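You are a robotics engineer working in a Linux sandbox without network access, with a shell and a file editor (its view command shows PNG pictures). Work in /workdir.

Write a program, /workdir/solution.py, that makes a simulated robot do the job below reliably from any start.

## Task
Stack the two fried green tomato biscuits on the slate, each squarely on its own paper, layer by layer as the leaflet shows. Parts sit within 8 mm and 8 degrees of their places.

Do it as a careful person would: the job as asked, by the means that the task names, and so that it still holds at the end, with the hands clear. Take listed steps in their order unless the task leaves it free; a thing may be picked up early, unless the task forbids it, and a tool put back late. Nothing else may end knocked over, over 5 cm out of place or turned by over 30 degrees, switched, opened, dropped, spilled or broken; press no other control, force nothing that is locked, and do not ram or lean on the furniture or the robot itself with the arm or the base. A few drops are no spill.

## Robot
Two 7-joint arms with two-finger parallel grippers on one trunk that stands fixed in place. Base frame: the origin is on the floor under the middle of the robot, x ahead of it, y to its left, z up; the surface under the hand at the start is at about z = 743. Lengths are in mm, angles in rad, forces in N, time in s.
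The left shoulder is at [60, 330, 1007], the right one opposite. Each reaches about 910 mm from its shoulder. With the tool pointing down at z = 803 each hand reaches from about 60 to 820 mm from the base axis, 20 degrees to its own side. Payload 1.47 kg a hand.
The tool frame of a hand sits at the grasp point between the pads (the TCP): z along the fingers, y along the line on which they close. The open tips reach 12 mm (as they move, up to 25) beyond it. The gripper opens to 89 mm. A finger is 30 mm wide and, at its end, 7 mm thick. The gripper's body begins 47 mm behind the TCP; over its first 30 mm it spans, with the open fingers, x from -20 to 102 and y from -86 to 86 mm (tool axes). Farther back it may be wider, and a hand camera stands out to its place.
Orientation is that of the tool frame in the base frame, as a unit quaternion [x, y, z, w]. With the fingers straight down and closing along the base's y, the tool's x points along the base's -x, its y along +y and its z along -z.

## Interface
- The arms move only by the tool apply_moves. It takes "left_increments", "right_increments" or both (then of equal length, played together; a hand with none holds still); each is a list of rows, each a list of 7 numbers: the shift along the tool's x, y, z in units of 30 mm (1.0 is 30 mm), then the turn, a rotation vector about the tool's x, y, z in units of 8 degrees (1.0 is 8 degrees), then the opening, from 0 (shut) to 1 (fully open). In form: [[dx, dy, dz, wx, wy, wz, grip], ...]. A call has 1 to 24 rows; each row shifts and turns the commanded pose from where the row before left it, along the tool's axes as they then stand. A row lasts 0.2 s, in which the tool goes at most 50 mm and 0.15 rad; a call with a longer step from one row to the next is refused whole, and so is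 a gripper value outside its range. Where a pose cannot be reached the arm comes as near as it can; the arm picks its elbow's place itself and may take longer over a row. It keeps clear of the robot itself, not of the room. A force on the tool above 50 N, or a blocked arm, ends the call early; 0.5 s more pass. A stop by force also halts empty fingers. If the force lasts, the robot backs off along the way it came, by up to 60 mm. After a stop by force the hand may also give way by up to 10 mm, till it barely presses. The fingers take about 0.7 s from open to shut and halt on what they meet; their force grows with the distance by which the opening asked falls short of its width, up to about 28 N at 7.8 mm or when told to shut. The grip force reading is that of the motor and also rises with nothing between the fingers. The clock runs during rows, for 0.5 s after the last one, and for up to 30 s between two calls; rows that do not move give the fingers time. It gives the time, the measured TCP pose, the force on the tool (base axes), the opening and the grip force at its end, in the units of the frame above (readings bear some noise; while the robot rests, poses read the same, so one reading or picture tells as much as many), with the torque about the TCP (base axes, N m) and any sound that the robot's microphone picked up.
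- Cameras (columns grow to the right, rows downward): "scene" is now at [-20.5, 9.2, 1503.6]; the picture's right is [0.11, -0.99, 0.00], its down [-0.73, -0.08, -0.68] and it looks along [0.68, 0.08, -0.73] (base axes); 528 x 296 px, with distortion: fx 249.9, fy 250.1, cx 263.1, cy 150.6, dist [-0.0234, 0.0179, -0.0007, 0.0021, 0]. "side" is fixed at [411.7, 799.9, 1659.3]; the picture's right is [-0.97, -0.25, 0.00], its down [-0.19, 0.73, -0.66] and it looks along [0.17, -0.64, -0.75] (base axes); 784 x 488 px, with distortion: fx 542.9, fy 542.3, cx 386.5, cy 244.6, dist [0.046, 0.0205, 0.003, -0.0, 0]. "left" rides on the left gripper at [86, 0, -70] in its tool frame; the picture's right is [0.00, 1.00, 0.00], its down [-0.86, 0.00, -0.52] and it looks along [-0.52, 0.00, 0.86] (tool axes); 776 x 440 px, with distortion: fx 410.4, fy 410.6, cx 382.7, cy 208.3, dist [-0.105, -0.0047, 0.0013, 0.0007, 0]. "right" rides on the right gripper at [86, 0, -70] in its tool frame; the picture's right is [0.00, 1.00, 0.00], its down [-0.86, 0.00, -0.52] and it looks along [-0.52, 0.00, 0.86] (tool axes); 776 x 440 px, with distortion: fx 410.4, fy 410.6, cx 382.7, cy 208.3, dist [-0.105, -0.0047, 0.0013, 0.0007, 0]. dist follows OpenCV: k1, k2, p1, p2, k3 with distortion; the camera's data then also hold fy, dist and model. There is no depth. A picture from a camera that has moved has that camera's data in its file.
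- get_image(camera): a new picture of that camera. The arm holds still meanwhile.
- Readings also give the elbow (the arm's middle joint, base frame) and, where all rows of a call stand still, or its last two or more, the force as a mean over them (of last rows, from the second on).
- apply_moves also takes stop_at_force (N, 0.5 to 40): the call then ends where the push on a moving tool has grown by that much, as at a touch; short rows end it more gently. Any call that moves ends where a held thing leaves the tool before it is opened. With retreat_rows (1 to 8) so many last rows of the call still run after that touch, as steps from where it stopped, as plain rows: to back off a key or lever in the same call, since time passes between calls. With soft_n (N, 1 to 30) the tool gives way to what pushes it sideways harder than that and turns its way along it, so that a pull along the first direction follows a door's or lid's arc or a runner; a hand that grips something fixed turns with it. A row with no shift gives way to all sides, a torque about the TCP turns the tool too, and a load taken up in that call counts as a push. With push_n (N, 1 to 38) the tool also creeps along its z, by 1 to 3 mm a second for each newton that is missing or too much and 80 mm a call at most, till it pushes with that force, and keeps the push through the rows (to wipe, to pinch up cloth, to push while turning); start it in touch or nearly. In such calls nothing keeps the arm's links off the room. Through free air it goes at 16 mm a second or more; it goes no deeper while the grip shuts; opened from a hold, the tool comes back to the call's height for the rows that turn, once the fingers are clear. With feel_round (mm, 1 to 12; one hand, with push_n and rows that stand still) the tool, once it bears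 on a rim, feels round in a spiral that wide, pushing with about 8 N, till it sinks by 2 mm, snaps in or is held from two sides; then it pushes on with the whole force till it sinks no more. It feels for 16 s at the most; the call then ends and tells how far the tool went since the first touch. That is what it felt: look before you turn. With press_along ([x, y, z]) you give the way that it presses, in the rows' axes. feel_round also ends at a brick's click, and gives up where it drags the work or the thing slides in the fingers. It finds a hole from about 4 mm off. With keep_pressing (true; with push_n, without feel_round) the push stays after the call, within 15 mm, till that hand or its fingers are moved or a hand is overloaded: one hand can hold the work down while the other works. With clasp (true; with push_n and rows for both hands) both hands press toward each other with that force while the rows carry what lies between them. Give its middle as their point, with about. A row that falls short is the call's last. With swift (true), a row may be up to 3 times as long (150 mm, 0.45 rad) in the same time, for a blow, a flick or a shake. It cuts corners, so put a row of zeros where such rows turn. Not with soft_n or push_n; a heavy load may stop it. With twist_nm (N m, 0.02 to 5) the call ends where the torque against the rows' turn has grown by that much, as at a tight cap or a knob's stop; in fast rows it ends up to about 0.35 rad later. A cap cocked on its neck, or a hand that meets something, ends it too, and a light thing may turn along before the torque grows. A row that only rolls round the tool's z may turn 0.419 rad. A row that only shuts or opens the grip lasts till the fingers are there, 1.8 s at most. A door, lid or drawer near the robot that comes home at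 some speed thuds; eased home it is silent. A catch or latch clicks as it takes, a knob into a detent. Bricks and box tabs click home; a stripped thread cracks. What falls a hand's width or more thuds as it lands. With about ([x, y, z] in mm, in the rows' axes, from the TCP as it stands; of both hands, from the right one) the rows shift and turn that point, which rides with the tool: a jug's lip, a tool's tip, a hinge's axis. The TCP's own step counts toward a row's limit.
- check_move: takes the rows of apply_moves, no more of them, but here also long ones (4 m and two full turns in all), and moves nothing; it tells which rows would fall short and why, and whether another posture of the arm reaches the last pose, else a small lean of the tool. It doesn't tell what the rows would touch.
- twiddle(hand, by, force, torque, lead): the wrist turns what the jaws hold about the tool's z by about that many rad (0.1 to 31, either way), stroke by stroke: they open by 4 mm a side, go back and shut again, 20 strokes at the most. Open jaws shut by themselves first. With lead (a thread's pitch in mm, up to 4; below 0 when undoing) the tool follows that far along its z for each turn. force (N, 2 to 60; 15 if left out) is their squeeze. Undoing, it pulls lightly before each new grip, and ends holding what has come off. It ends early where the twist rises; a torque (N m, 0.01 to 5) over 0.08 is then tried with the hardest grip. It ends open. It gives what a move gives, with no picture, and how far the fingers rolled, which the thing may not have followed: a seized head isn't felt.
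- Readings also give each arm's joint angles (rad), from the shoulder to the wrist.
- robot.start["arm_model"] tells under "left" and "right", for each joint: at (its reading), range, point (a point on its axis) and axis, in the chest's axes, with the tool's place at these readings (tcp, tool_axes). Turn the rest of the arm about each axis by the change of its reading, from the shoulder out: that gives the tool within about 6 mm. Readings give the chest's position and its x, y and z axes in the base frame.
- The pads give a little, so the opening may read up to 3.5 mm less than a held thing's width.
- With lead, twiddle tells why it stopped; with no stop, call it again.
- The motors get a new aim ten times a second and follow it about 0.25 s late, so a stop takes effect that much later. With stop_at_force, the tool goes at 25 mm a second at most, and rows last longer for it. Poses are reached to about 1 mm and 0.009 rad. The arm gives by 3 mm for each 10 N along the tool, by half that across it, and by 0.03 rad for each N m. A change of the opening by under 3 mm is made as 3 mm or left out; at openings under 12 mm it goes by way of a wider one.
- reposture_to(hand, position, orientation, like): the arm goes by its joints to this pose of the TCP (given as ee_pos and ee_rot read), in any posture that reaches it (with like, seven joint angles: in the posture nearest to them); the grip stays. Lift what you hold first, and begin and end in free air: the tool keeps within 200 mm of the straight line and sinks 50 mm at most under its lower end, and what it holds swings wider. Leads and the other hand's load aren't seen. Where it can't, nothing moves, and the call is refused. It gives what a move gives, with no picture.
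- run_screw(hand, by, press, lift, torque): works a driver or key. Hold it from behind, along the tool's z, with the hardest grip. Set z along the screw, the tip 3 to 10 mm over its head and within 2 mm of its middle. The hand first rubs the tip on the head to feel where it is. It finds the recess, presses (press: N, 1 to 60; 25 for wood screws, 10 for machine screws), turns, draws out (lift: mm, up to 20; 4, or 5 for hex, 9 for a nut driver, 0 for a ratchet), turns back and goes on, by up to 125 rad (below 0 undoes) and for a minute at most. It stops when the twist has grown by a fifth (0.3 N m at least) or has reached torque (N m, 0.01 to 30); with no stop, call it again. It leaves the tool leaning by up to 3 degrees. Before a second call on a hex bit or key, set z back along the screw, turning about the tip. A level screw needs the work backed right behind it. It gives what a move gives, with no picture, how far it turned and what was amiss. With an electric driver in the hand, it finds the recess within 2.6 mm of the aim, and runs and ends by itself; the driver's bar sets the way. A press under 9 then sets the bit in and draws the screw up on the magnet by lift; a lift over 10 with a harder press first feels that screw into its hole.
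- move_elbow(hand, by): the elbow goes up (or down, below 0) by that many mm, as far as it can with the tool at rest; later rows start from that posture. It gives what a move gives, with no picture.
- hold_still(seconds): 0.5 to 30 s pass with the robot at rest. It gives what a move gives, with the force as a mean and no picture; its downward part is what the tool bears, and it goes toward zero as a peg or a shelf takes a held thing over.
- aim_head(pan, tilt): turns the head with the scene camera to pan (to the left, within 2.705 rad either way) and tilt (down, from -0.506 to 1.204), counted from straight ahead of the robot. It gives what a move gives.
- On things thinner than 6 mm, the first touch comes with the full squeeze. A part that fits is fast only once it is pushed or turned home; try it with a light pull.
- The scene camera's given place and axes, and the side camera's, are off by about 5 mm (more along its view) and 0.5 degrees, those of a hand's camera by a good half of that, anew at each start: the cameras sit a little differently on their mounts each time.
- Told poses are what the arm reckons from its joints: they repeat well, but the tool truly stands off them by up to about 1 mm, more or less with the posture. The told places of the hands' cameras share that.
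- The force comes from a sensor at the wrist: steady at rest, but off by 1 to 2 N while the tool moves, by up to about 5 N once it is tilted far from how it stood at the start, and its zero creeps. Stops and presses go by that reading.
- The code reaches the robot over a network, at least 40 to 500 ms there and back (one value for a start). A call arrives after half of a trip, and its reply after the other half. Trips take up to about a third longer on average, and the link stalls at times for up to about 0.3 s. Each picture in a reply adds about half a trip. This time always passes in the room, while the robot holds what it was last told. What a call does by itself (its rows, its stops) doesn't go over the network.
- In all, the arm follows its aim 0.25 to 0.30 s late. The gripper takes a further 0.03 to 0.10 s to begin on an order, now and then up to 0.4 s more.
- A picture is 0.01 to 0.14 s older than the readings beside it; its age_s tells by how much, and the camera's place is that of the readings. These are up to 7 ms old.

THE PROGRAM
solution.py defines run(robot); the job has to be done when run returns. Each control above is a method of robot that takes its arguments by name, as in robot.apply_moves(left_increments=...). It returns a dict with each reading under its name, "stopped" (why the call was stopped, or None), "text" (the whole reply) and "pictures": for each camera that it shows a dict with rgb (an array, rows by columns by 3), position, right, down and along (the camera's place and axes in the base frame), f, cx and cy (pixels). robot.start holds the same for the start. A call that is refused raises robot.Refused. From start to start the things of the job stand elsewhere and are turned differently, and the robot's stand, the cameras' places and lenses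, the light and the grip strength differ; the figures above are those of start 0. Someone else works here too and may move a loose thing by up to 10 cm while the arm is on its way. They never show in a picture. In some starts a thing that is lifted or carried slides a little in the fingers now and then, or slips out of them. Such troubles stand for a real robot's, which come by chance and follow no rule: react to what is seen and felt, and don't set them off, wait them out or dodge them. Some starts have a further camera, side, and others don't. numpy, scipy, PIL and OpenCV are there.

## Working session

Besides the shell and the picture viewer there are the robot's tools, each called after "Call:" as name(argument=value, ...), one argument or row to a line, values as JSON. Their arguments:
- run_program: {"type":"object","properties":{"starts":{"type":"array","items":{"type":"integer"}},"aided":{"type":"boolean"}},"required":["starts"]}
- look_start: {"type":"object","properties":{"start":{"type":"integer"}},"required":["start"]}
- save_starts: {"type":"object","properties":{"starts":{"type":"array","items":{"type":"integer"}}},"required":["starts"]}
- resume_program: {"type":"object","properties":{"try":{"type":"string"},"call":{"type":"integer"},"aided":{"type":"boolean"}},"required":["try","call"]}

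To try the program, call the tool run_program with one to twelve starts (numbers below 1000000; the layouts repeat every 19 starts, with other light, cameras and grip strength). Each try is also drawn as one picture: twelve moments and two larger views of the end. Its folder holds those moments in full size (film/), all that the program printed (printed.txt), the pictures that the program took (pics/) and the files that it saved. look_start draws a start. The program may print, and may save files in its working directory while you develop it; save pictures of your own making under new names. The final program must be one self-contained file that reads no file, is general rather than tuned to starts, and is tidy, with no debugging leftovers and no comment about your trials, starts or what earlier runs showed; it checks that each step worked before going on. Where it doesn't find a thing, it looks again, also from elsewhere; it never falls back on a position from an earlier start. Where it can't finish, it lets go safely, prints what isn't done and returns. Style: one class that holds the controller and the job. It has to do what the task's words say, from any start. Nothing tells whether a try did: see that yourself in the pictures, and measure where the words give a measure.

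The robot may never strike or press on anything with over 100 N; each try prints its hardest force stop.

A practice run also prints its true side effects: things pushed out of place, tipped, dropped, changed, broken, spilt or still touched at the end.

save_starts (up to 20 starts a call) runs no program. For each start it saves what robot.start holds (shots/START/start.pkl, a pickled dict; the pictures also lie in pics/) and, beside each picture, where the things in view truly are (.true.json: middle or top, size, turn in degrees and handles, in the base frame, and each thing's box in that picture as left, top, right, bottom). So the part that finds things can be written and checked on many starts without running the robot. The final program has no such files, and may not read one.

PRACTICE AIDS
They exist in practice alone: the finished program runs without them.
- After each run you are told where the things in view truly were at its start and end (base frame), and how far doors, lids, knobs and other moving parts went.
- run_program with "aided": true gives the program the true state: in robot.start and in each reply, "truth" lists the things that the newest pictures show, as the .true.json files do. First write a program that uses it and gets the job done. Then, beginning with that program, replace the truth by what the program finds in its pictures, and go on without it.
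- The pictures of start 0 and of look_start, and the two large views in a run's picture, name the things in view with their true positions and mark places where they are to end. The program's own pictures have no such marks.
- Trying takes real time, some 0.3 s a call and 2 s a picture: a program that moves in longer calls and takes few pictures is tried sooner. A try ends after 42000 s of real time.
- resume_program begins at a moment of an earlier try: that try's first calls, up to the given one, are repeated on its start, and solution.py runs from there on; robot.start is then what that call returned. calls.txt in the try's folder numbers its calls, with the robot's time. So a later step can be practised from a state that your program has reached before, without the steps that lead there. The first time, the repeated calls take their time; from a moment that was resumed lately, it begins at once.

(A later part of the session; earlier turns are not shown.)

View /workdir/m_side0.png

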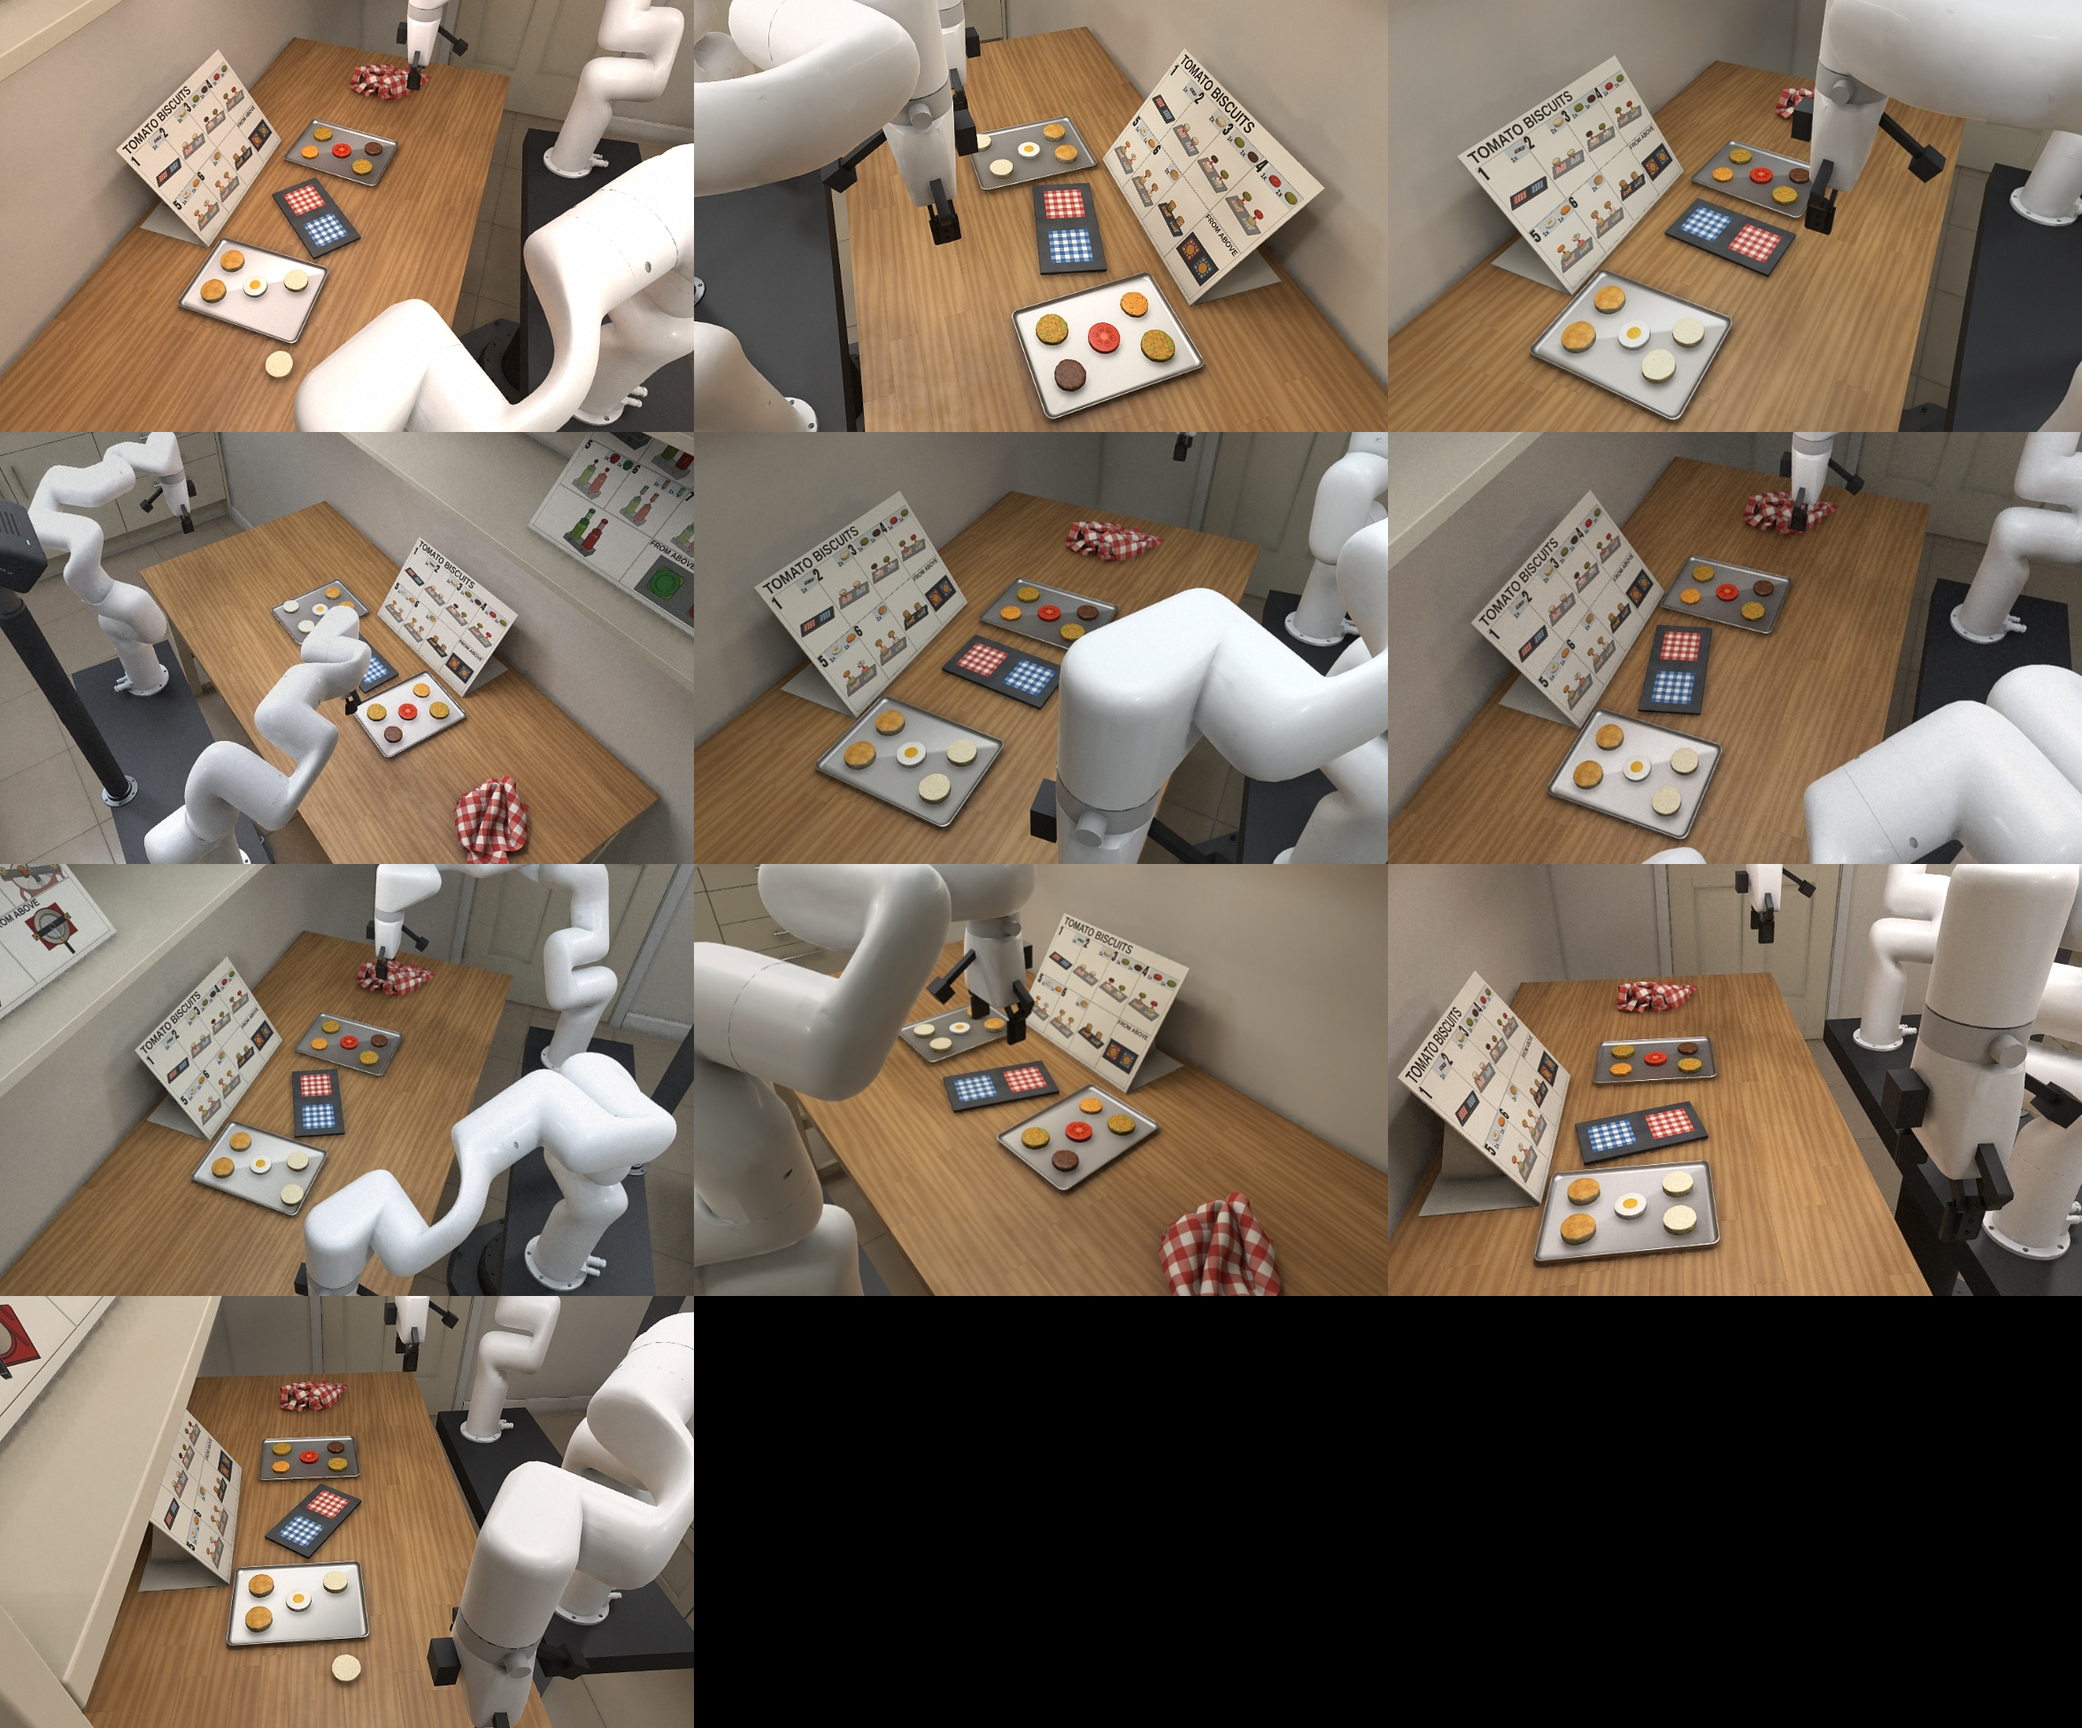

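View /workdir/m_side1.png

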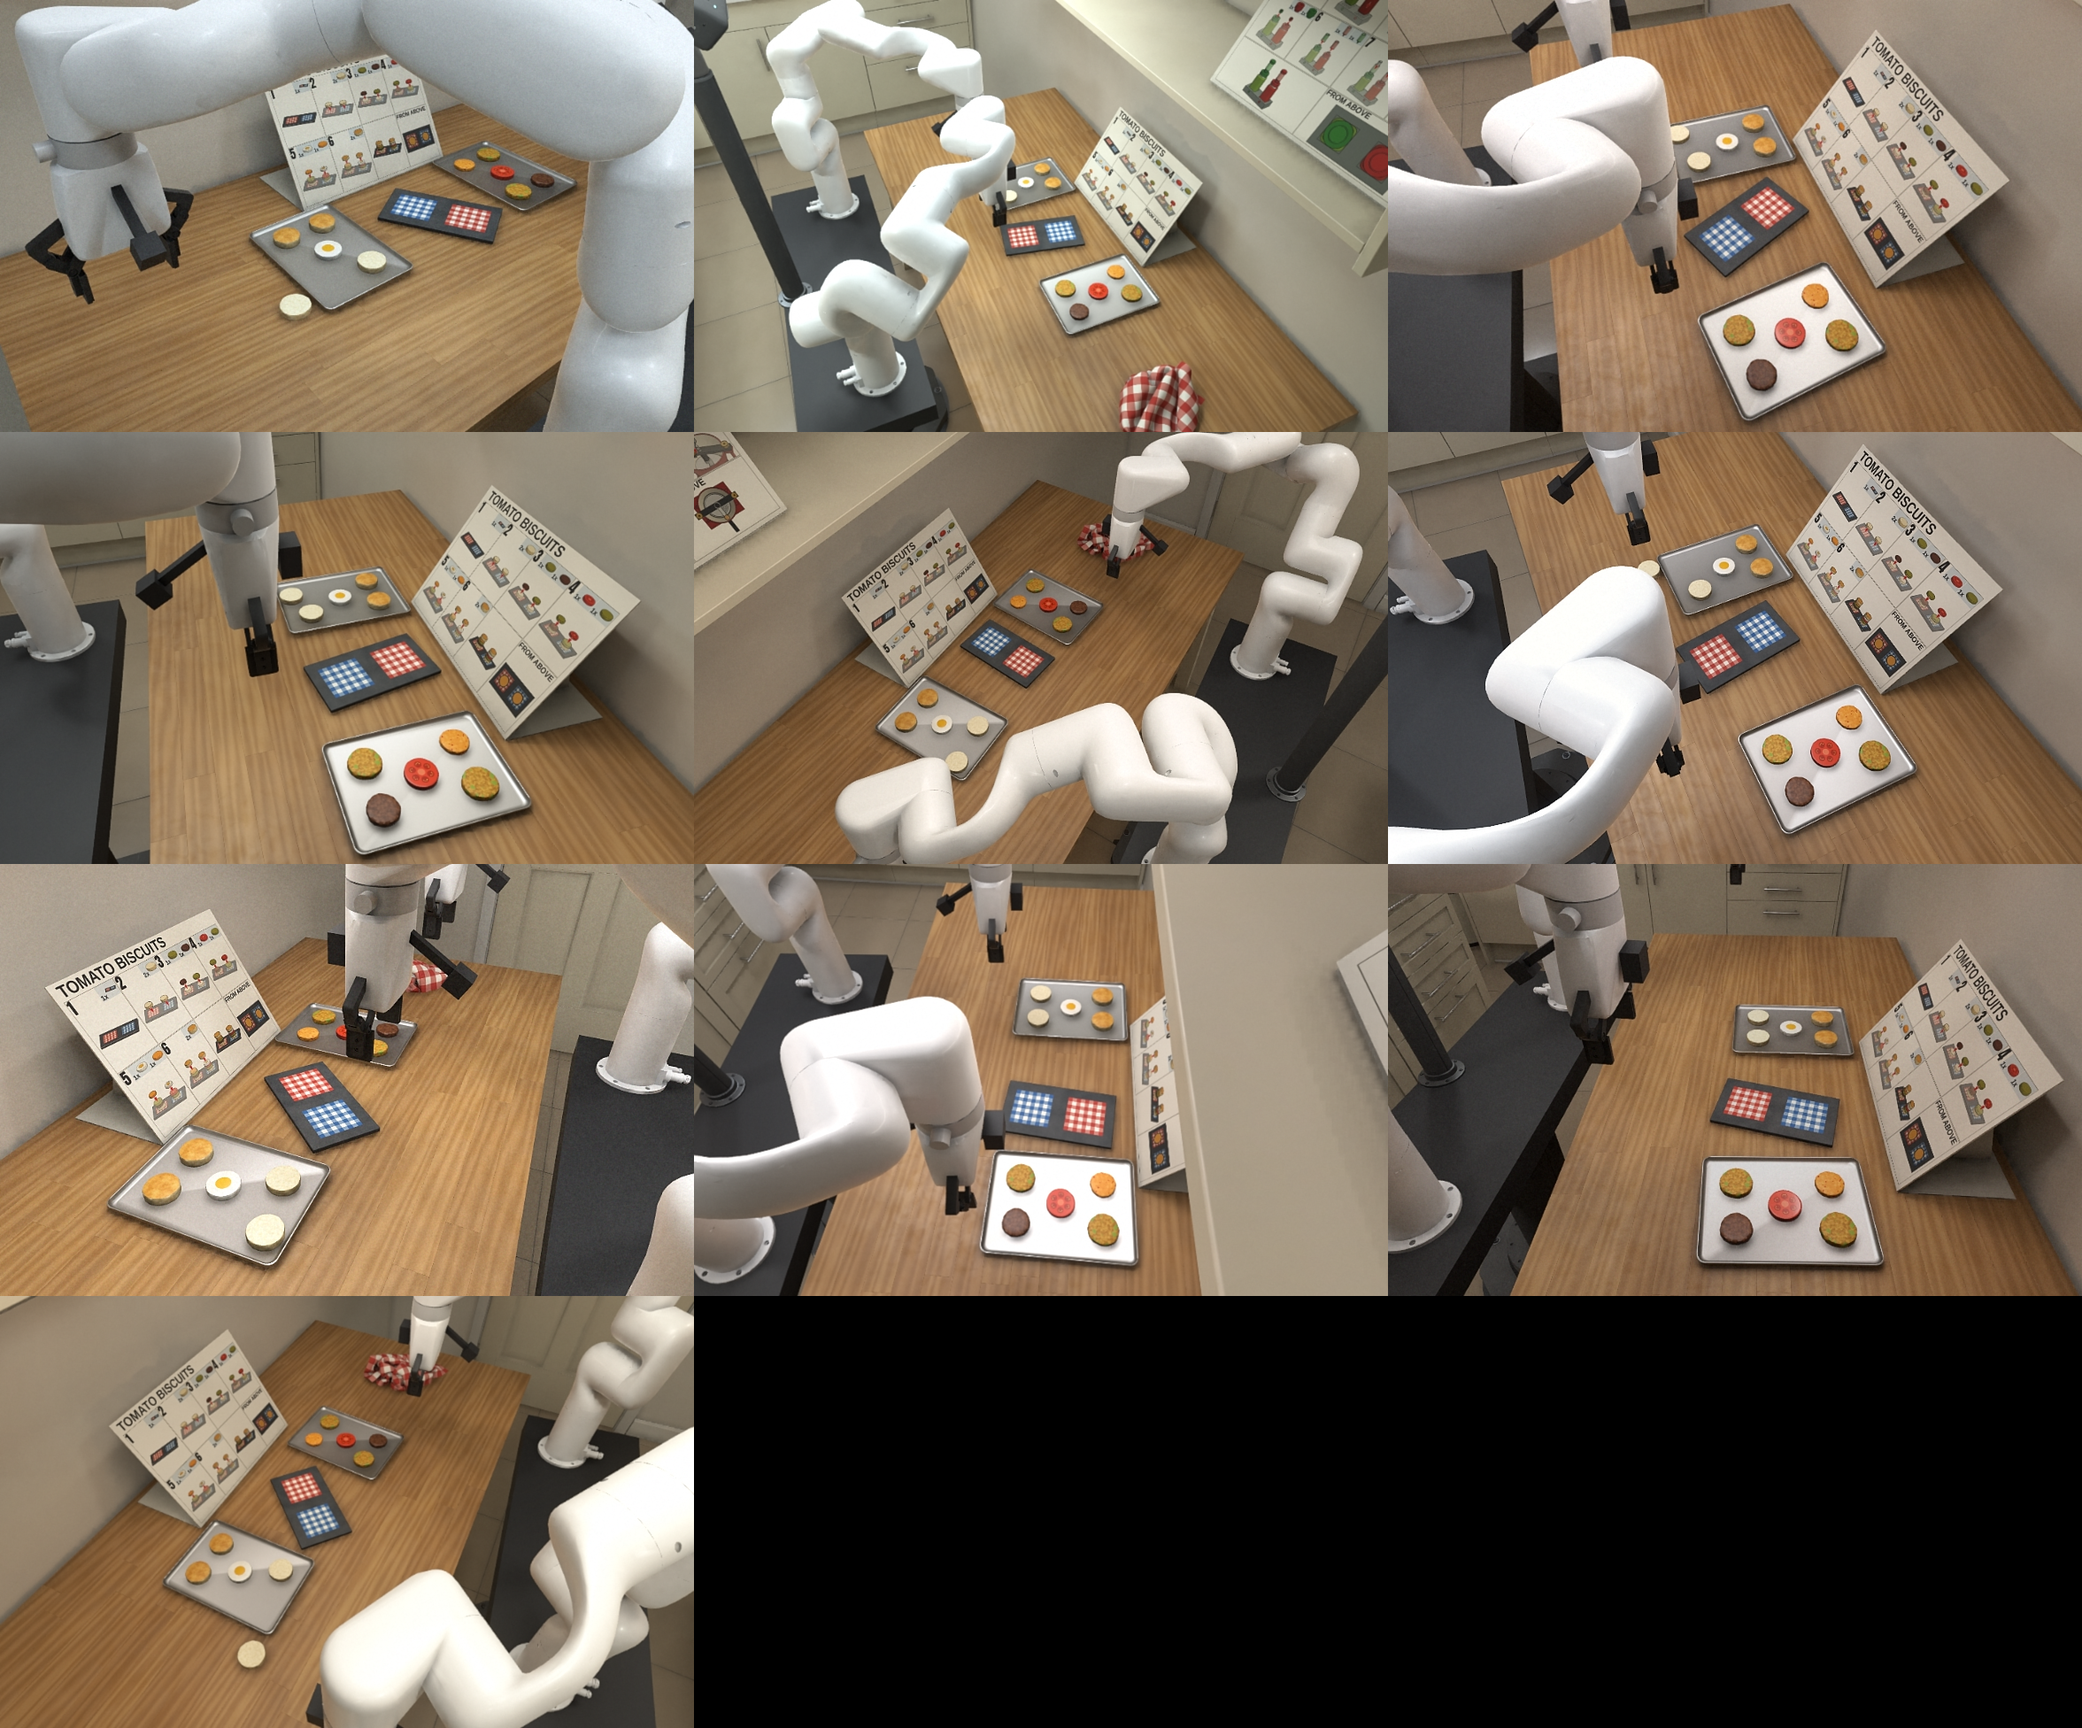

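```bash
cd /workdir; cat > solution.py <<'E'
import numpy as np
from scipy.spatial.transform import Rotation as Rot
DOWN=Rot.from_quat([0,1,0,0])
class C:
    def __init__(s,robot):
        s.r=robot; s.last=robot.start
        s.p={h:np.array(robot.start[h+'_ee_pos']) for h in('left','right')}
        s.R={h:Rot.from_quat(robot.start[h+'_ee_rot']) for h in('left','right')}
        s.g={'left':1,'right':1}
    def go(s,h,p,R=None,g=None,step=45,**k):
        p=np.array(p,float); R=s.R[h] if R is None else R
        if g is not None: s.g[h]=g
        w=(s.R[h].inv()*R).as_rotvec(); d=p-s.p[h]
        n=int(max(1,np.ceil(np.linalg.norm(d)/step),np.ceil(np.linalg.norm(w)/0.13)))
        rows=[]
        for i in range(n):
            Ri=s.R[h]*Rot.from_rotvec(w*i/n)
            rows.append([*(Ri.inv().apply(d/n)/30),*(np.degrees(w/n)/8),s.g[h]])
        for i in range(0,n,24):
            s.last=s.r.apply_moves(**{h+'_increments':rows[i:i+24]},**k)
        s.p[h]=p;s.R[h]=R
        print(s.last['text'], list(s.last.get('pictures',{})))
def run(robot):
    c=C(robot)
    print(robot.start.get('truth'))
    sl=[t for t in robot.start['truth'] if 'slate' in t['name']][0] if isinstance(robot.start['truth'],list) else None
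    y=sl['centre'][1] if sl else 0
    c.go('right',[720,y,1020],Rot.from_euler('y',-25,degrees=True)*DOWN)
    r=robot.get_image(camera='right'); print(r.keys(), r['text'])
    print(robot.check_move(right_increments=[[0,0,20,0,0,0,1]]))
E
```

```text
(no output)
```

Call:
run_program(
  starts=[0],
  aided=true,
)

```text
start 0: the program ran to its end; ended at 5 s after 3 calls; force stops 0; side effects: none; picture: runs/002_start0/film.png
truly, at the start (base frame, mm): serving slate middle [683.0, 39.0, 749.0], turned 134.0 degrees; biscuit bottom middle [638.0, 435.0, 750.0], turned 146.0 degrees; sausage patty middle [592.0, -243.0, 754.0], turned -100.0 degrees; fried green tomato middle [606.0, -158.0, 754.0], turned -100.0 degrees; pimento cheese round middle [764.0, -185.0, 753.0], turned -100.0 degrees; biscuit top middle [834.0, 311.0, 757.0], turned -95.0 degrees; biscuit bottom middle [666.0, 241.0, 754.0], turned -95.0 degrees; fried green tomato middle [750.0, -270.0, 754.0], turned -100.0 degrees; ripe tomato round middle [678.0, -214.0, 753.0], turned -100.0 degrees; egg round middle [750.0, 276.0, 753.0], turned -95.0 degrees; biscuit top middle [825.0, 226.0, 757.0], turned -95.0 degrees; fillings pan middle [678.0, -214.0, 750.0], turned -100.0 degrees; checked towel middle [631.0, -576.0, 765.0], its own corners [[604.0, -565.0, 744.0], [730.0, -529.0, 744.0], [732.0, -619.0, 744.0], [480.0, -662.0, 744.0]], 23% lying open
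truly, at the end (base frame, mm): serving slate middle [683.0, 39.0, 749.0], turned 134.0 degrees; biscuit bottom middle [638.0, 435.0, 750.0], turned 146.0 degrees; sausage patty middle [592.0, -243.0, 754.0], turned -100.0 degrees; fried green tomato middle [606.0, -158.0, 754.0], turned -100.0 degrees; pimento cheese round middle [764.0, -185.0, 753.0], turned -100.0 degrees; biscuit top middle [834.0, 311.0, 757.0], turned -95.0 degrees; biscuit bottom middle [666.0, 241.0, 754.0], turned -95.0 degrees; fried green tomato middle [750.0, -270.0, 754.0], turned -100.0 degrees; ripe tomato round middle [678.0, -214.0, 753.0], turned -100.0 degrees; egg round middle [750.0, 276.0, 753.0], turned -95.0 degrees; biscuit top middle [825.0, 226.0, 757.0], turned -95.0 degrees; biscuit leaflet middle [977.0, -21.0, 876.0], turned -95.0 degrees; bread pan middle [750.0, 276.0, 750.0], turned -95.0 degrees; fillings pan middle [678.0, -214.0, 750.0], turned -100.0 degrees
001, 1.0]]
head pan, tilt: [0.112, 0.822] []
dict_keys(['stopped', 'text', 'taken', 'truth', 'pictures']) taken
{'stopped': None, 'text': 'right hand would fall short: row 1 (row 1: the arm is stretched; short by 467.0 mm and 0.0 rad; no clear posture reaches the last pose from here)', 'right hand would fall short': 'row 1 (row 1: the arm is stretched; short by 467.0 mm and 0.0 rad; no clear posture reaches the last pose from here)', 'truth': [{'name': 'serving slate', 'centre': [683.0, 39.0, 749.0], 'size': [240.0, 130.0, 11.0], 'yaw': 134.0, 'tilt': 0, 'foot_top_z': [743.0, 754.0]}, {'name': 'biscuit bottom', 'centre': [638.0, 435.0, 750.0], 'size': [54.0, 54.0, 14.0], 'yaw': 146.0, 'tilt': 0, 'foot_top_z': [743.0, 757.0]}, {'name': 'sausage patty', 'centre': [592.0, -243.0, 754.0], 'size': [52.0, 52.0, 13.0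], 'yaw': -100.0, 'tilt': 0, 'foot_top_z': [747.0, 760.0]}, {'name': 'fried green tomato', 'centre': [606.0, -158.0, 754.0], 'size': [57.0, 57.0, 14.0], 'yaw': -100.0, 'tilt': 0, 'foot_top_z': [747.0, 761.0]}, {'name': 'pimento cheese round', 'centre': [764.0, -185.0, 753.0], 'size': [50.0, 50.0, 11.0], 'yaw': -100.0, 'tilt': 0, 'foot_top_z': [747.0, 758.0]}, {'name': 'biscuit top', 'centre': [834.0, 311.0, 757.0], 'size': [54.0, 54.0, 20.0], 'yaw': -95.0, 'tilt': 0, 'foot_top_z': [747.0, 767.0]}, {'name': 'biscuit bottom', 'centre': [666.0, 241.0, 754.0], 'size': [54.0, 54.0, 14.0], 'yaw': -95.0, 'tilt': 0, 'foot_top_z': [747.0, 761.0]}, {'name': 'fried green tomato', 'centre': [750.0, -270.0, 754.0], 'size': [57.0, 57.0, 14.0], 'yaw': -100.0, 'tilt': 0, 'foot_top_z': [747.0, 761.0]}, {'name': 'ripe tomato round', 'centre': [678.0, -214.0, 753.0], 'size': [55.0, 55.0, 11.0], 'yaw': -100.0, 'tilt': 0, 'foot_top_z': [747.0, 758.0]}, {'name': 'egg round', 'centre': [750.0, 276.0, 753.0], 'size': [54.0, 54.0, 12.0], 'yaw': -95.0, 'tilt': 0, 'foot_top_z': [747.0, 759.0]}, {'name': 'biscuit top', 'centre': [825.0, 226.0, 757.0], 'size': [54.0, 54.0, 20.0], 'yaw': -95.0, 'tilt': 0, 'foot_top_z': [747.0, 767.0]}, {'name': 'biscuit leaflet', 'centre': [977.0, -21.0, 876.0], 'size': [420.0, 193.0, 265.0], 'yaw': -95.0, 'tilt': 0, 'foot_top_z': [743.0, 1008.0]}, {'name': 'bread pan', 'centre': [750.0, 276.0, 750.0], 'size': [200.0, 280.0, 13.0], 'yaw': -95.0, 'tilt': 0, 'foot_top_z': [743.0, 756.0]}, {'name': 'fillings pan', 'centre': [678.0, -214.0, 750.0], 'size': [200.0, 280.0, 13.0], 'yaw': -100.0, 'tilt': 0, 'foot_top_z': [743.0, 756.0]}], 'pictures': {}}
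```

```bash
cd /workdir; ls -R runs/002_start0; cat runs/002_start0/calls.txt; python3 -c "
from PIL import Image
import glob
f=sorted(glob.glob('runs/002_start0/pics/*right.png'))[-1]
Image.open(f).rotate(180).resize((1552,880),Image.LANCZOS).save('v.png')"
```

```text
runs/002_start0:
calls.txt
film
film.png
pics
printed.txt
solution.py

runs/002_start0/film:
00_0s.png
01_0s.png
02_0s.png
03_0s.png
04_0s.png
05_0s.png
06_5s.png
07_5s.png
08_5s.png
09_5s.png
10_5s.png
11_5s.png

runs/002_start0/pics:
000_left.json
000_left.png
000_right.json
000_right.png
000_scene.json
000_scene.png
000_side.json
000_side.png
002_right.json
002_right.png
1 4.0 s apply_moves
2 4.3 s get_image
3 4.6 s check_move
```

View /workdir/v.png

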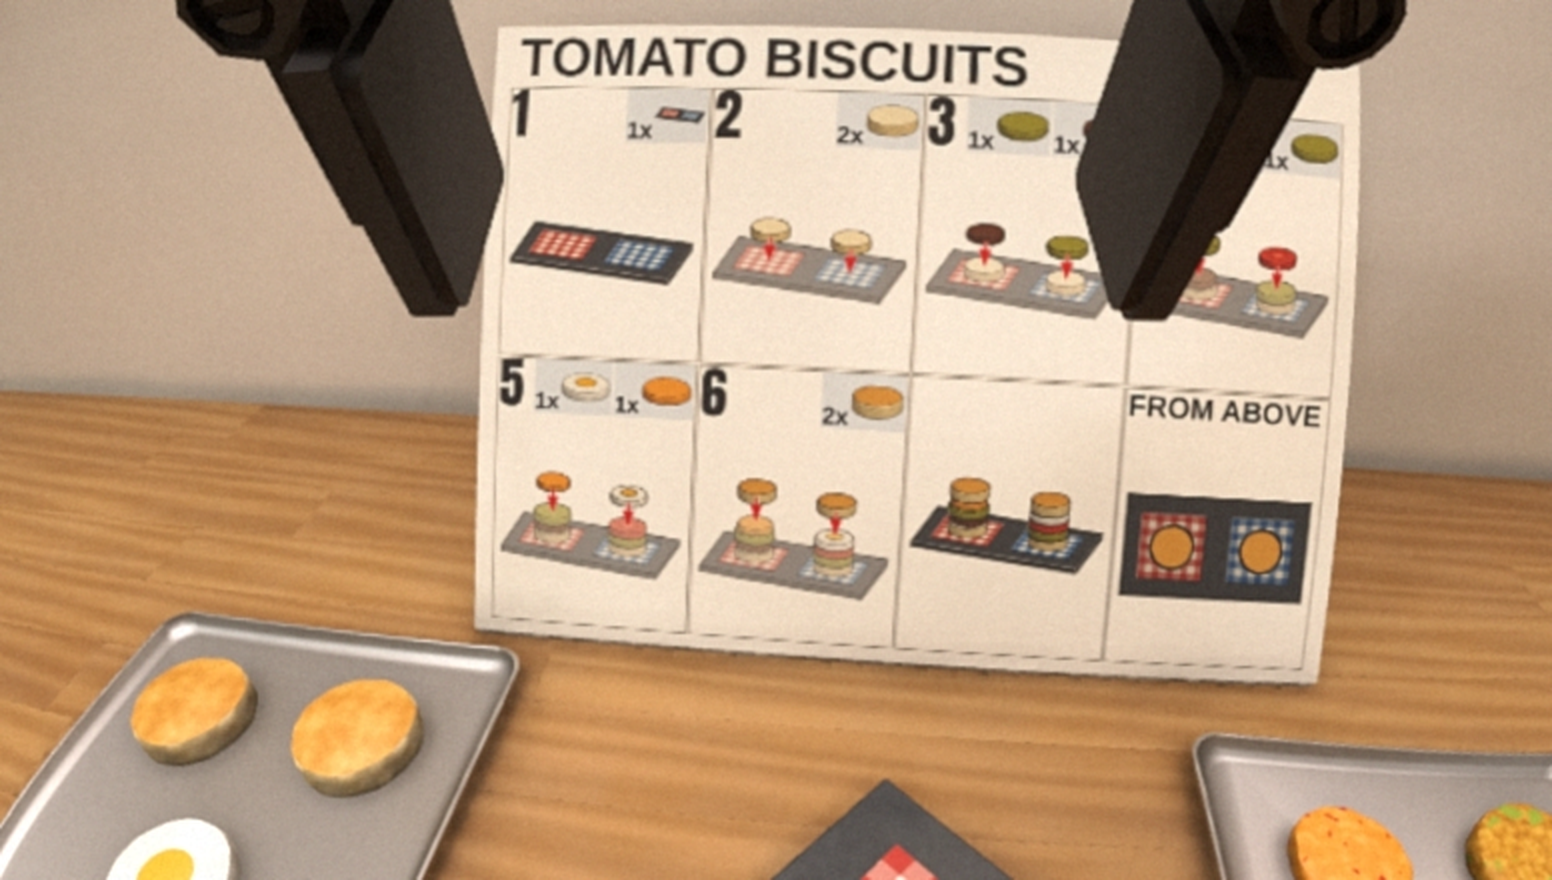

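```bash
cd /workdir; mkdir -p dev; cat > dev/lib0.py <<'E'
import numpy as np, json
from scipy.spatial.transform import Rotation as Rot
SH={'left':np.array([60,330.]),'right':np.array([60,-330.])}
def ori(yaw,tilt):
    return Rot.from_euler('z',yaw,degrees=True)*Rot.from_euler('y',-tilt,degrees=True)*Rot.from_quat([1,0,0,0])
def tip(g): return 12+np.sqrt(55**2-(g/2-9)**2)-42.04
class C:
    def __init__(s,robot):
        s.r=robot; s.last=robot.start
        s.g={'left':89,'right':89}; s.T={}; s.n=0; s.log=[]
        s.truth=robot.start.get('truth')
    def p(s,h): return np.array(s.last[h+'_ee_pos'])
    def R(s,h): return Rot.from_quat(s.last[h+'_ee_rot'])
    def go(s,h,p=None,R=None,g=None,step=45,still=0,say=None,**k):
        p0,R0=s.p(h),s.R(h)
        p=p0 if p is None else np.array(p,float); R=R0 if R is None else R
        if g is not None: s.g[h]=g
        w=(R0.inv()*R).as_rotvec(); d=p-p0
        n=int(max(1,np.ceil(np.linalg.norm(d)/step),np.ceil(np.linalg.norm(w)/0.13)))
        rows=[]
        for i in range(n):
            Ri=R0*Rot.from_rotvec(w*i/n)
            rows.append([*(Ri.inv().apply(d/n)/30),*(np.degrees(w/n)/8),s.g[h]/89])
        rows+=[[0]*6+[s.g[h]/89]]*still
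        for i in range(0,len(rows),24):
            s.last=s.r.apply_moves(**{h+'_increments':rows[i:i+24]},**k); s.n+=1
            if s.last['stopped']: break
        s.truth=s.last.get('truth') or s.truth
        L=s.last
        print(s.n,say or '',h,'t',L['time_s'],'p',s.p(h),'err',(s.p(h)-p).round(1),round(np.degrees((s.R(h).inv()*R).magnitude()),2),'F',L[h+'_wrist_force'],'g',round(s.g[h],1),L[h+'_finger_gap'],L[h+'_gripper_force'],L['stopped'] or '',[ (k,L[k]) for k in L if 'sound' in k or 'mean' in k] or '')
        return L
    def pic(s,cam):
        r=s.r.get_image(camera=cam); s.n+=1
        s.truth=r.get('truth') or s.truth
        s.log.append((s.n,cam,s.truth,{k:v for k,v in s.last.items() if '_ee_' in k or 'gap' in k})); json.dump(s.log,open('log.json','w'))
        return r['pictures'][cam]
    def find(s,name): return [t for t in s.truth if name in t['name']]
    def flip(s,h):
        sg=1 if h=='left' else -1
        s.go(h,[450,sg*330,1000],ori(sg*90,0)); print(s.last[h+'_joint angles'])
        s.go(h,[500,sg*330,1000],ori(0,30)); print(s.last[h+'_joint angles'],s.last[h+'_elbow'])
E
cat > dev/e1.py <<'E'
def run(robot):
    c=C(robot)
    for h in('left','right'):
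      for sg in(1,-1):
        print(h,sg,robot.check_move(**{h+'_increments':[[0,0,0,0,0,sg*180/8/12,1]]*12})['text']); c.n+=1
    c.flip('left'); c.flip('right')
    c.go('left',[680,280,1020],ori(0,31)); c.pic('left'); print(c.last['text'])
    c.go('right',[640,-150,1020],ori(0,31)); c.pic('right'); c.pic('side')
    h='right'
    zt=743
    for tilt,g in((0,0),(0,54),(0,70),(15,54),(30,54),(40,54)):
        R=ori(0,tilt); t=np.radians(tilt)
        low=tip(g)*np.cos(t)+15*np.sin(t)
        c.go(h,[480,-250,zt+low+30],R,g=g)
        c.go(h,[480,-250,zt+low+5],R,g=g,still=2)
        c.go(h,[480,-250,zt+low-8],R,step=0.6,stop_at_force=3,say='touch')
        print('tilt',tilt,'g',g,'low pred',low,'meas',c.p(h)[2]-zt)
        c.go(h,still=3)
        c.go(h,c.p(h)+[0,0,30],R)
    c.pic('right')
E
cat dev/lib0.py dev/e1.py > solution.py
python3 -c "
import pickle
for s in range(20):
    d=pickle.load(open(f'shots/{s}/start.pkl','rb')); print(d['left_joint angles'],d['right_joint angles'])"
```

```text
[-0.389, 0.136, -0.368, 1.702, 0.051, 1.314, 2.375] [1.655, -0.538, -1.269, 2.037, -0.529, 1.316, -2.566]
[0.447, 0.031, 0.162, 1.864, -0.005, 1.246, -2.531] [1.091, -0.707, -0.602, 2.152, -0.379, 1.6, -2.543]
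[1.203, -0.632, -0.695, 2.185, -0.389, 1.475, -2.491] [1.0, -0.188, -0.478, 1.979, -0.089, 1.332, -2.592]
[-0.716, -0.269, -0.096, 2.098, -0.026, 1.309, 2.339] [1.827, -0.426, -1.269, 2.11, -0.438, 1.201, -2.389]
[-0.681, -0.267, -0.101, 2.019, -0.028, 1.389, 2.368] [-0.454, 0.145, -0.265, 1.801, 0.04, 1.201, 2.41]
[-0.471, 0.141, -0.255, 1.791, 0.037, 1.216, 2.405] [1.625, -0.595, -1.197, 2.047, -0.562, 1.372, -2.52]
[-0.494, 0.15, -0.257, 1.824, 0.042, 1.173, 2.379] [-0.934, 0.517, 1.297, 1.663, -0.508, 1.354, -2.698]
[1.496, -0.827, -1.014, 2.136, -0.677, 1.534, -2.447] [1.126, -0.22, -0.588, 1.948, -0.124, 1.379, -2.571]
[-0.731, -0.267, 0.08, 1.991, 0.021, 1.414, 2.484] [1.108, -0.63, -0.632, 2.187, -0.356, 1.491, -2.538]
[-0.541, 0.129, -0.206, 1.688, 0.026, 1.328, 2.391] [0.984, -0.421, -0.332, 2.077, -0.136, 1.464, -2.447]
[-0.398, 0.136, -0.257, 1.754, 0.037, 1.257, 2.477] [1.129, -0.527, -0.637, 2.136, -0.305, 1.449, -2.543]
[0.543, -0.056, 0.005, 1.93, 0.0, 1.267, -2.592] [1.548, -0.799, -0.829, 2.077, -0.559, 1.656, -2.295]
[1.264, -0.44, -0.716, 2.039, -0.286, 1.449, -2.508] [0.843, -0.148, -0.333, 2.044, -0.052, 1.237, -2.611]
[1.271, -0.412, -0.728, 2.059, -0.272, 1.401, -2.508] [1.143, -0.323, -0.62, 2.005, -0.187, 1.405, -2.562]
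[-0.438, 0.138, -0.255, 1.766, 0.035, 1.243, 2.436] [1.576, -0.675, -1.072, 2.145, -0.595, 1.396, -2.412]
[0.374, 0.03, 0.141, 1.745, -0.005, 1.368, -2.625] [1.44, -0.805, -0.925, 2.19, -0.614, 1.52, -2.41]
[1.262, -0.438, -0.745, 2.154, -0.3, 1.33, -2.501] [1.609, -0.611, -1.068, 2.065, -0.532, 1.424, -2.426]
[0.208, -0.023, 0.061, 2.0, 0.0, 1.162, -2.873] [1.59, -0.578, -1.244, 1.948, -0.552, 1.426, -2.649]
[-0.37, 0.155, -0.316, 1.834, 0.052, 1.159, 2.438] [1.124, -0.559, -0.637, 2.157, -0.323, 1.454, -2.541]
[-0.71, -0.253, -0.093, 2.204, -0.024, 1.19, 2.351] [0.775, -0.136, -0.264, 2.019, -0.037, 1.255, -2.615]
```

Call:
run_program(
  starts=[0],
  aided=true,
)

```text
start 0: the program ran to its end; ended at 612 s after 143 calls; force stops 0; side effects: none; picture: runs/003_start0/film.png
truly, at the start (base frame, mm): serving slate middle [683.0, 39.0, 749.0], turned 134.0 degrees; biscuit bottom middle [638.0, 435.0, 750.0], turned 146.0 degrees; sausage patty middle [592.0, -243.0, 754.0], turned -100.0 degrees; fried green tomato middle [606.0, -158.0, 754.0], turned -100.0 degrees; pimento cheese round middle [764.0, -185.0, 753.0], turned -100.0 degrees; biscuit top middle [834.0, 311.0, 757.0], turned -95.0 degrees; biscuit bottom middle [666.0, 241.0, 754.0], turned -95.0 degrees; fried green tomato middle [750.0, -270.0, 754.0], turned -100.0 degrees; ripe tomato round middle [678.0, -214.0, 753.0], turned -100.0 degrees; egg round middle [750.0, 276.0, 753.0], turned -95.0 degrees; biscuit top middle [825.0, 226.0, 757.0], turned -95.0 degrees; fillings pan middle [678.0, -214.0, 750.0], turned -100.0 degrees; checked towel middle [631.0, -576.0, 765.0], its own corners [[604.0, -565.0, 744.0], [730.0, -529.0, 744.0], [732.0, -619.0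, 744.0], [480.0, -662.0, 744.0]], 23% lying open
truly, at the end (base frame, mm): serving slate middle [683.0, 39.0, 749.0], turned 134.0 degrees; biscuit bottom middle [638.0, 435.0, 750.0], turned 146.0 degrees; sausage patty middle [592.0, -243.0, 754.0], turned -100.0 degrees; fried green tomato middle [606.0, -158.0, 754.0], turned -100.0 degrees; pimento cheese round middle [764.0, -185.0, 753.0], turned -100.0 degrees; biscuit top middle [834.0, 311.0, 757.0], turned -95.0 degrees; biscuit bottom middle [666.0, 241.0, 754.0], turned -95.0 degrees; fried green tomato middle [750.0, -270.0, 754.0], turned -100.0 degrees; ripe tomato round middle [678.0, -214.0, 753.0], turned -100.0 degrees; egg round middle [750.0, 276.0, 753.0], turned -95.0 degrees; biscuit top middle [825.0, 226.0, 757.0], turned -95.0 degrees; bread pan middle [750.0, 276.0, 750.0], turned -95.0 degrees; fillings pan middle [678.0, -214.0, 750.0], turned -100.0 degrees; checked towel middle [631.0, -576.0, 765.0], its own corners [[604.0, -565.0, 744.0], [730.0, -529.0, 744.0], [732.0, -619.0, 744.0], [480.0, -662.0, 744.0]], 23% lying open
.6  993.9] err [-16.7 -59.6 240.5] 117.43 F [-0.1, -0.4, 0.1] g 70 69.7 0.1  
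tilt 0 g 70 low pred 18.42648326421054 meas 250.89999999999998
78  right t 316.7 p [ 463.3 -309.6  993.9] err [0. 0. 0.] 0.0 F [0.0, -0.4, 0.1] g 70 69.7 0.0  [('left_mean force', [0.24, 0.29, 0.01]), ('right_mean force', [-0.06, -0.31, 0.06])]
79  right t 317.6 p [ 463.3 -309.6  993.9] err [  0.   0. -30.] 117.43 F [-0.1, -0.3, 0.1] g 70 69.7 0.1  
80  right t 319.2 p [ 463.3 -309.6  993.9] err [-16.7 -59.6 195.8] 118.07 F [0.0, -0.3, 0.0] g 54 53.6 0.0  
81  right t 320.1 p [ 463.3 -309.6  993.9] err [-16.7 -59.6 220.8] 118.07 F [-0.1, -0.4, 0.3] g 54 53.6 0.1  
98 touch right t 414.1 p [ 463.3 -309.6  993.9] err [-16.7 -59.6 233.8] 118.07 F [0.0, -0.3, 0.0] g 54 53.6 0.1  
tilt 15 g 54 low pred 25.066145844225616 meas 250.89999999999998
99  right t 415.7 p [ 463.3 -309.6  993.9] err [0. 0. 0.] 0.0 F [-0.1, -0.2, 0.1] g 54 53.6 0.0  [('left_mean force', [0.23, 0.13, 0.14]), ('right_mean force', [0.02, -0.26, 0.03])]
100  right t 416.6 p [ 463.3 -309.6  993.9] err [  0.   0. -30.] 118.07 F [0.0, -0.2, -0.1] g 54 53.6 0.0  
101  right t 417.6 p [ 463.3 -309.6  993.9] err [-16.7 -59.6 194.4] 119.89 F [0.0, -0.2, -0.1] g 54 53.6 0.1  
102  right t 418.5 p [ 463.3 -309.6  993.9] err [-16.7 -59.6 219.4] 119.89 F [0.0, -0.2, 0.1] g 54 53.6 0.0  
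119 touch right t 511.8 p [ 463.3 -309.6  993.9] err [-16.7 -59.6 232.4] 119.89 F [0.2, -0.2, -0.2] g 54 53.6 0.0  
tilt 30 g 54 low pred 26.492929432186717 meas 250.89999999999998
120  right t 513.3 p [ 463.3 -309.6  993.9] err [0. 0. 0.] 0.0 F [0.0, -0.1, 0.0] g 54 53.6 0.1  [('left_mean force', [0.42, 0.1, 0.23]), ('right_mean force', [0.11, -0.27, -0.07])]
121  right t 514.3 p [ 463.3 -309.6  993.9] err [  0.   0. -30.] 119.89 F [0.1, -0.4, -0.1] g 54 53.6 0.0  
122  right t 515.3 p [ 463.3 -309.6  993.9] err [-16.7 -59.6 194.5] 121.72 F [0.1, -0.3, -0.1] g 54 53.6 0.1  
123  right t 516.2 p [ 463.3 -309.6  993.9] err [-16.7 -59.6 219.5] 121.72 F [0.2, -0.2, 0.1] g 54 53.6 0.0  
140 touch right t 609.4 p [ 463.3 -309.6  993.9] err [-16.7 -59.6 232.5] 121.72 F [0.2, -0.1, -0.1] g 54 53.6 0.1  
tilt 40 g 54 low pred 26.442046547832785 meas 250.89999999999998
141  right t 611.0 p [ 463.3 -309.6  993.9] err [0. 0. 0.] 0.0 F [0.2, -0.1, -0.1] g 54 53.6 0.1  [('left_mean force', [0.38, 0.3, 0.3]), ('right_mean force', [0.2, -0.23, -0.09])]
142  right t 611.9 p [ 463.3 -309.6  993.9] err [  0.   0. -30.] 121.72 F [0.1, -0.2, 0.0] g 54 53.6 0.1
```

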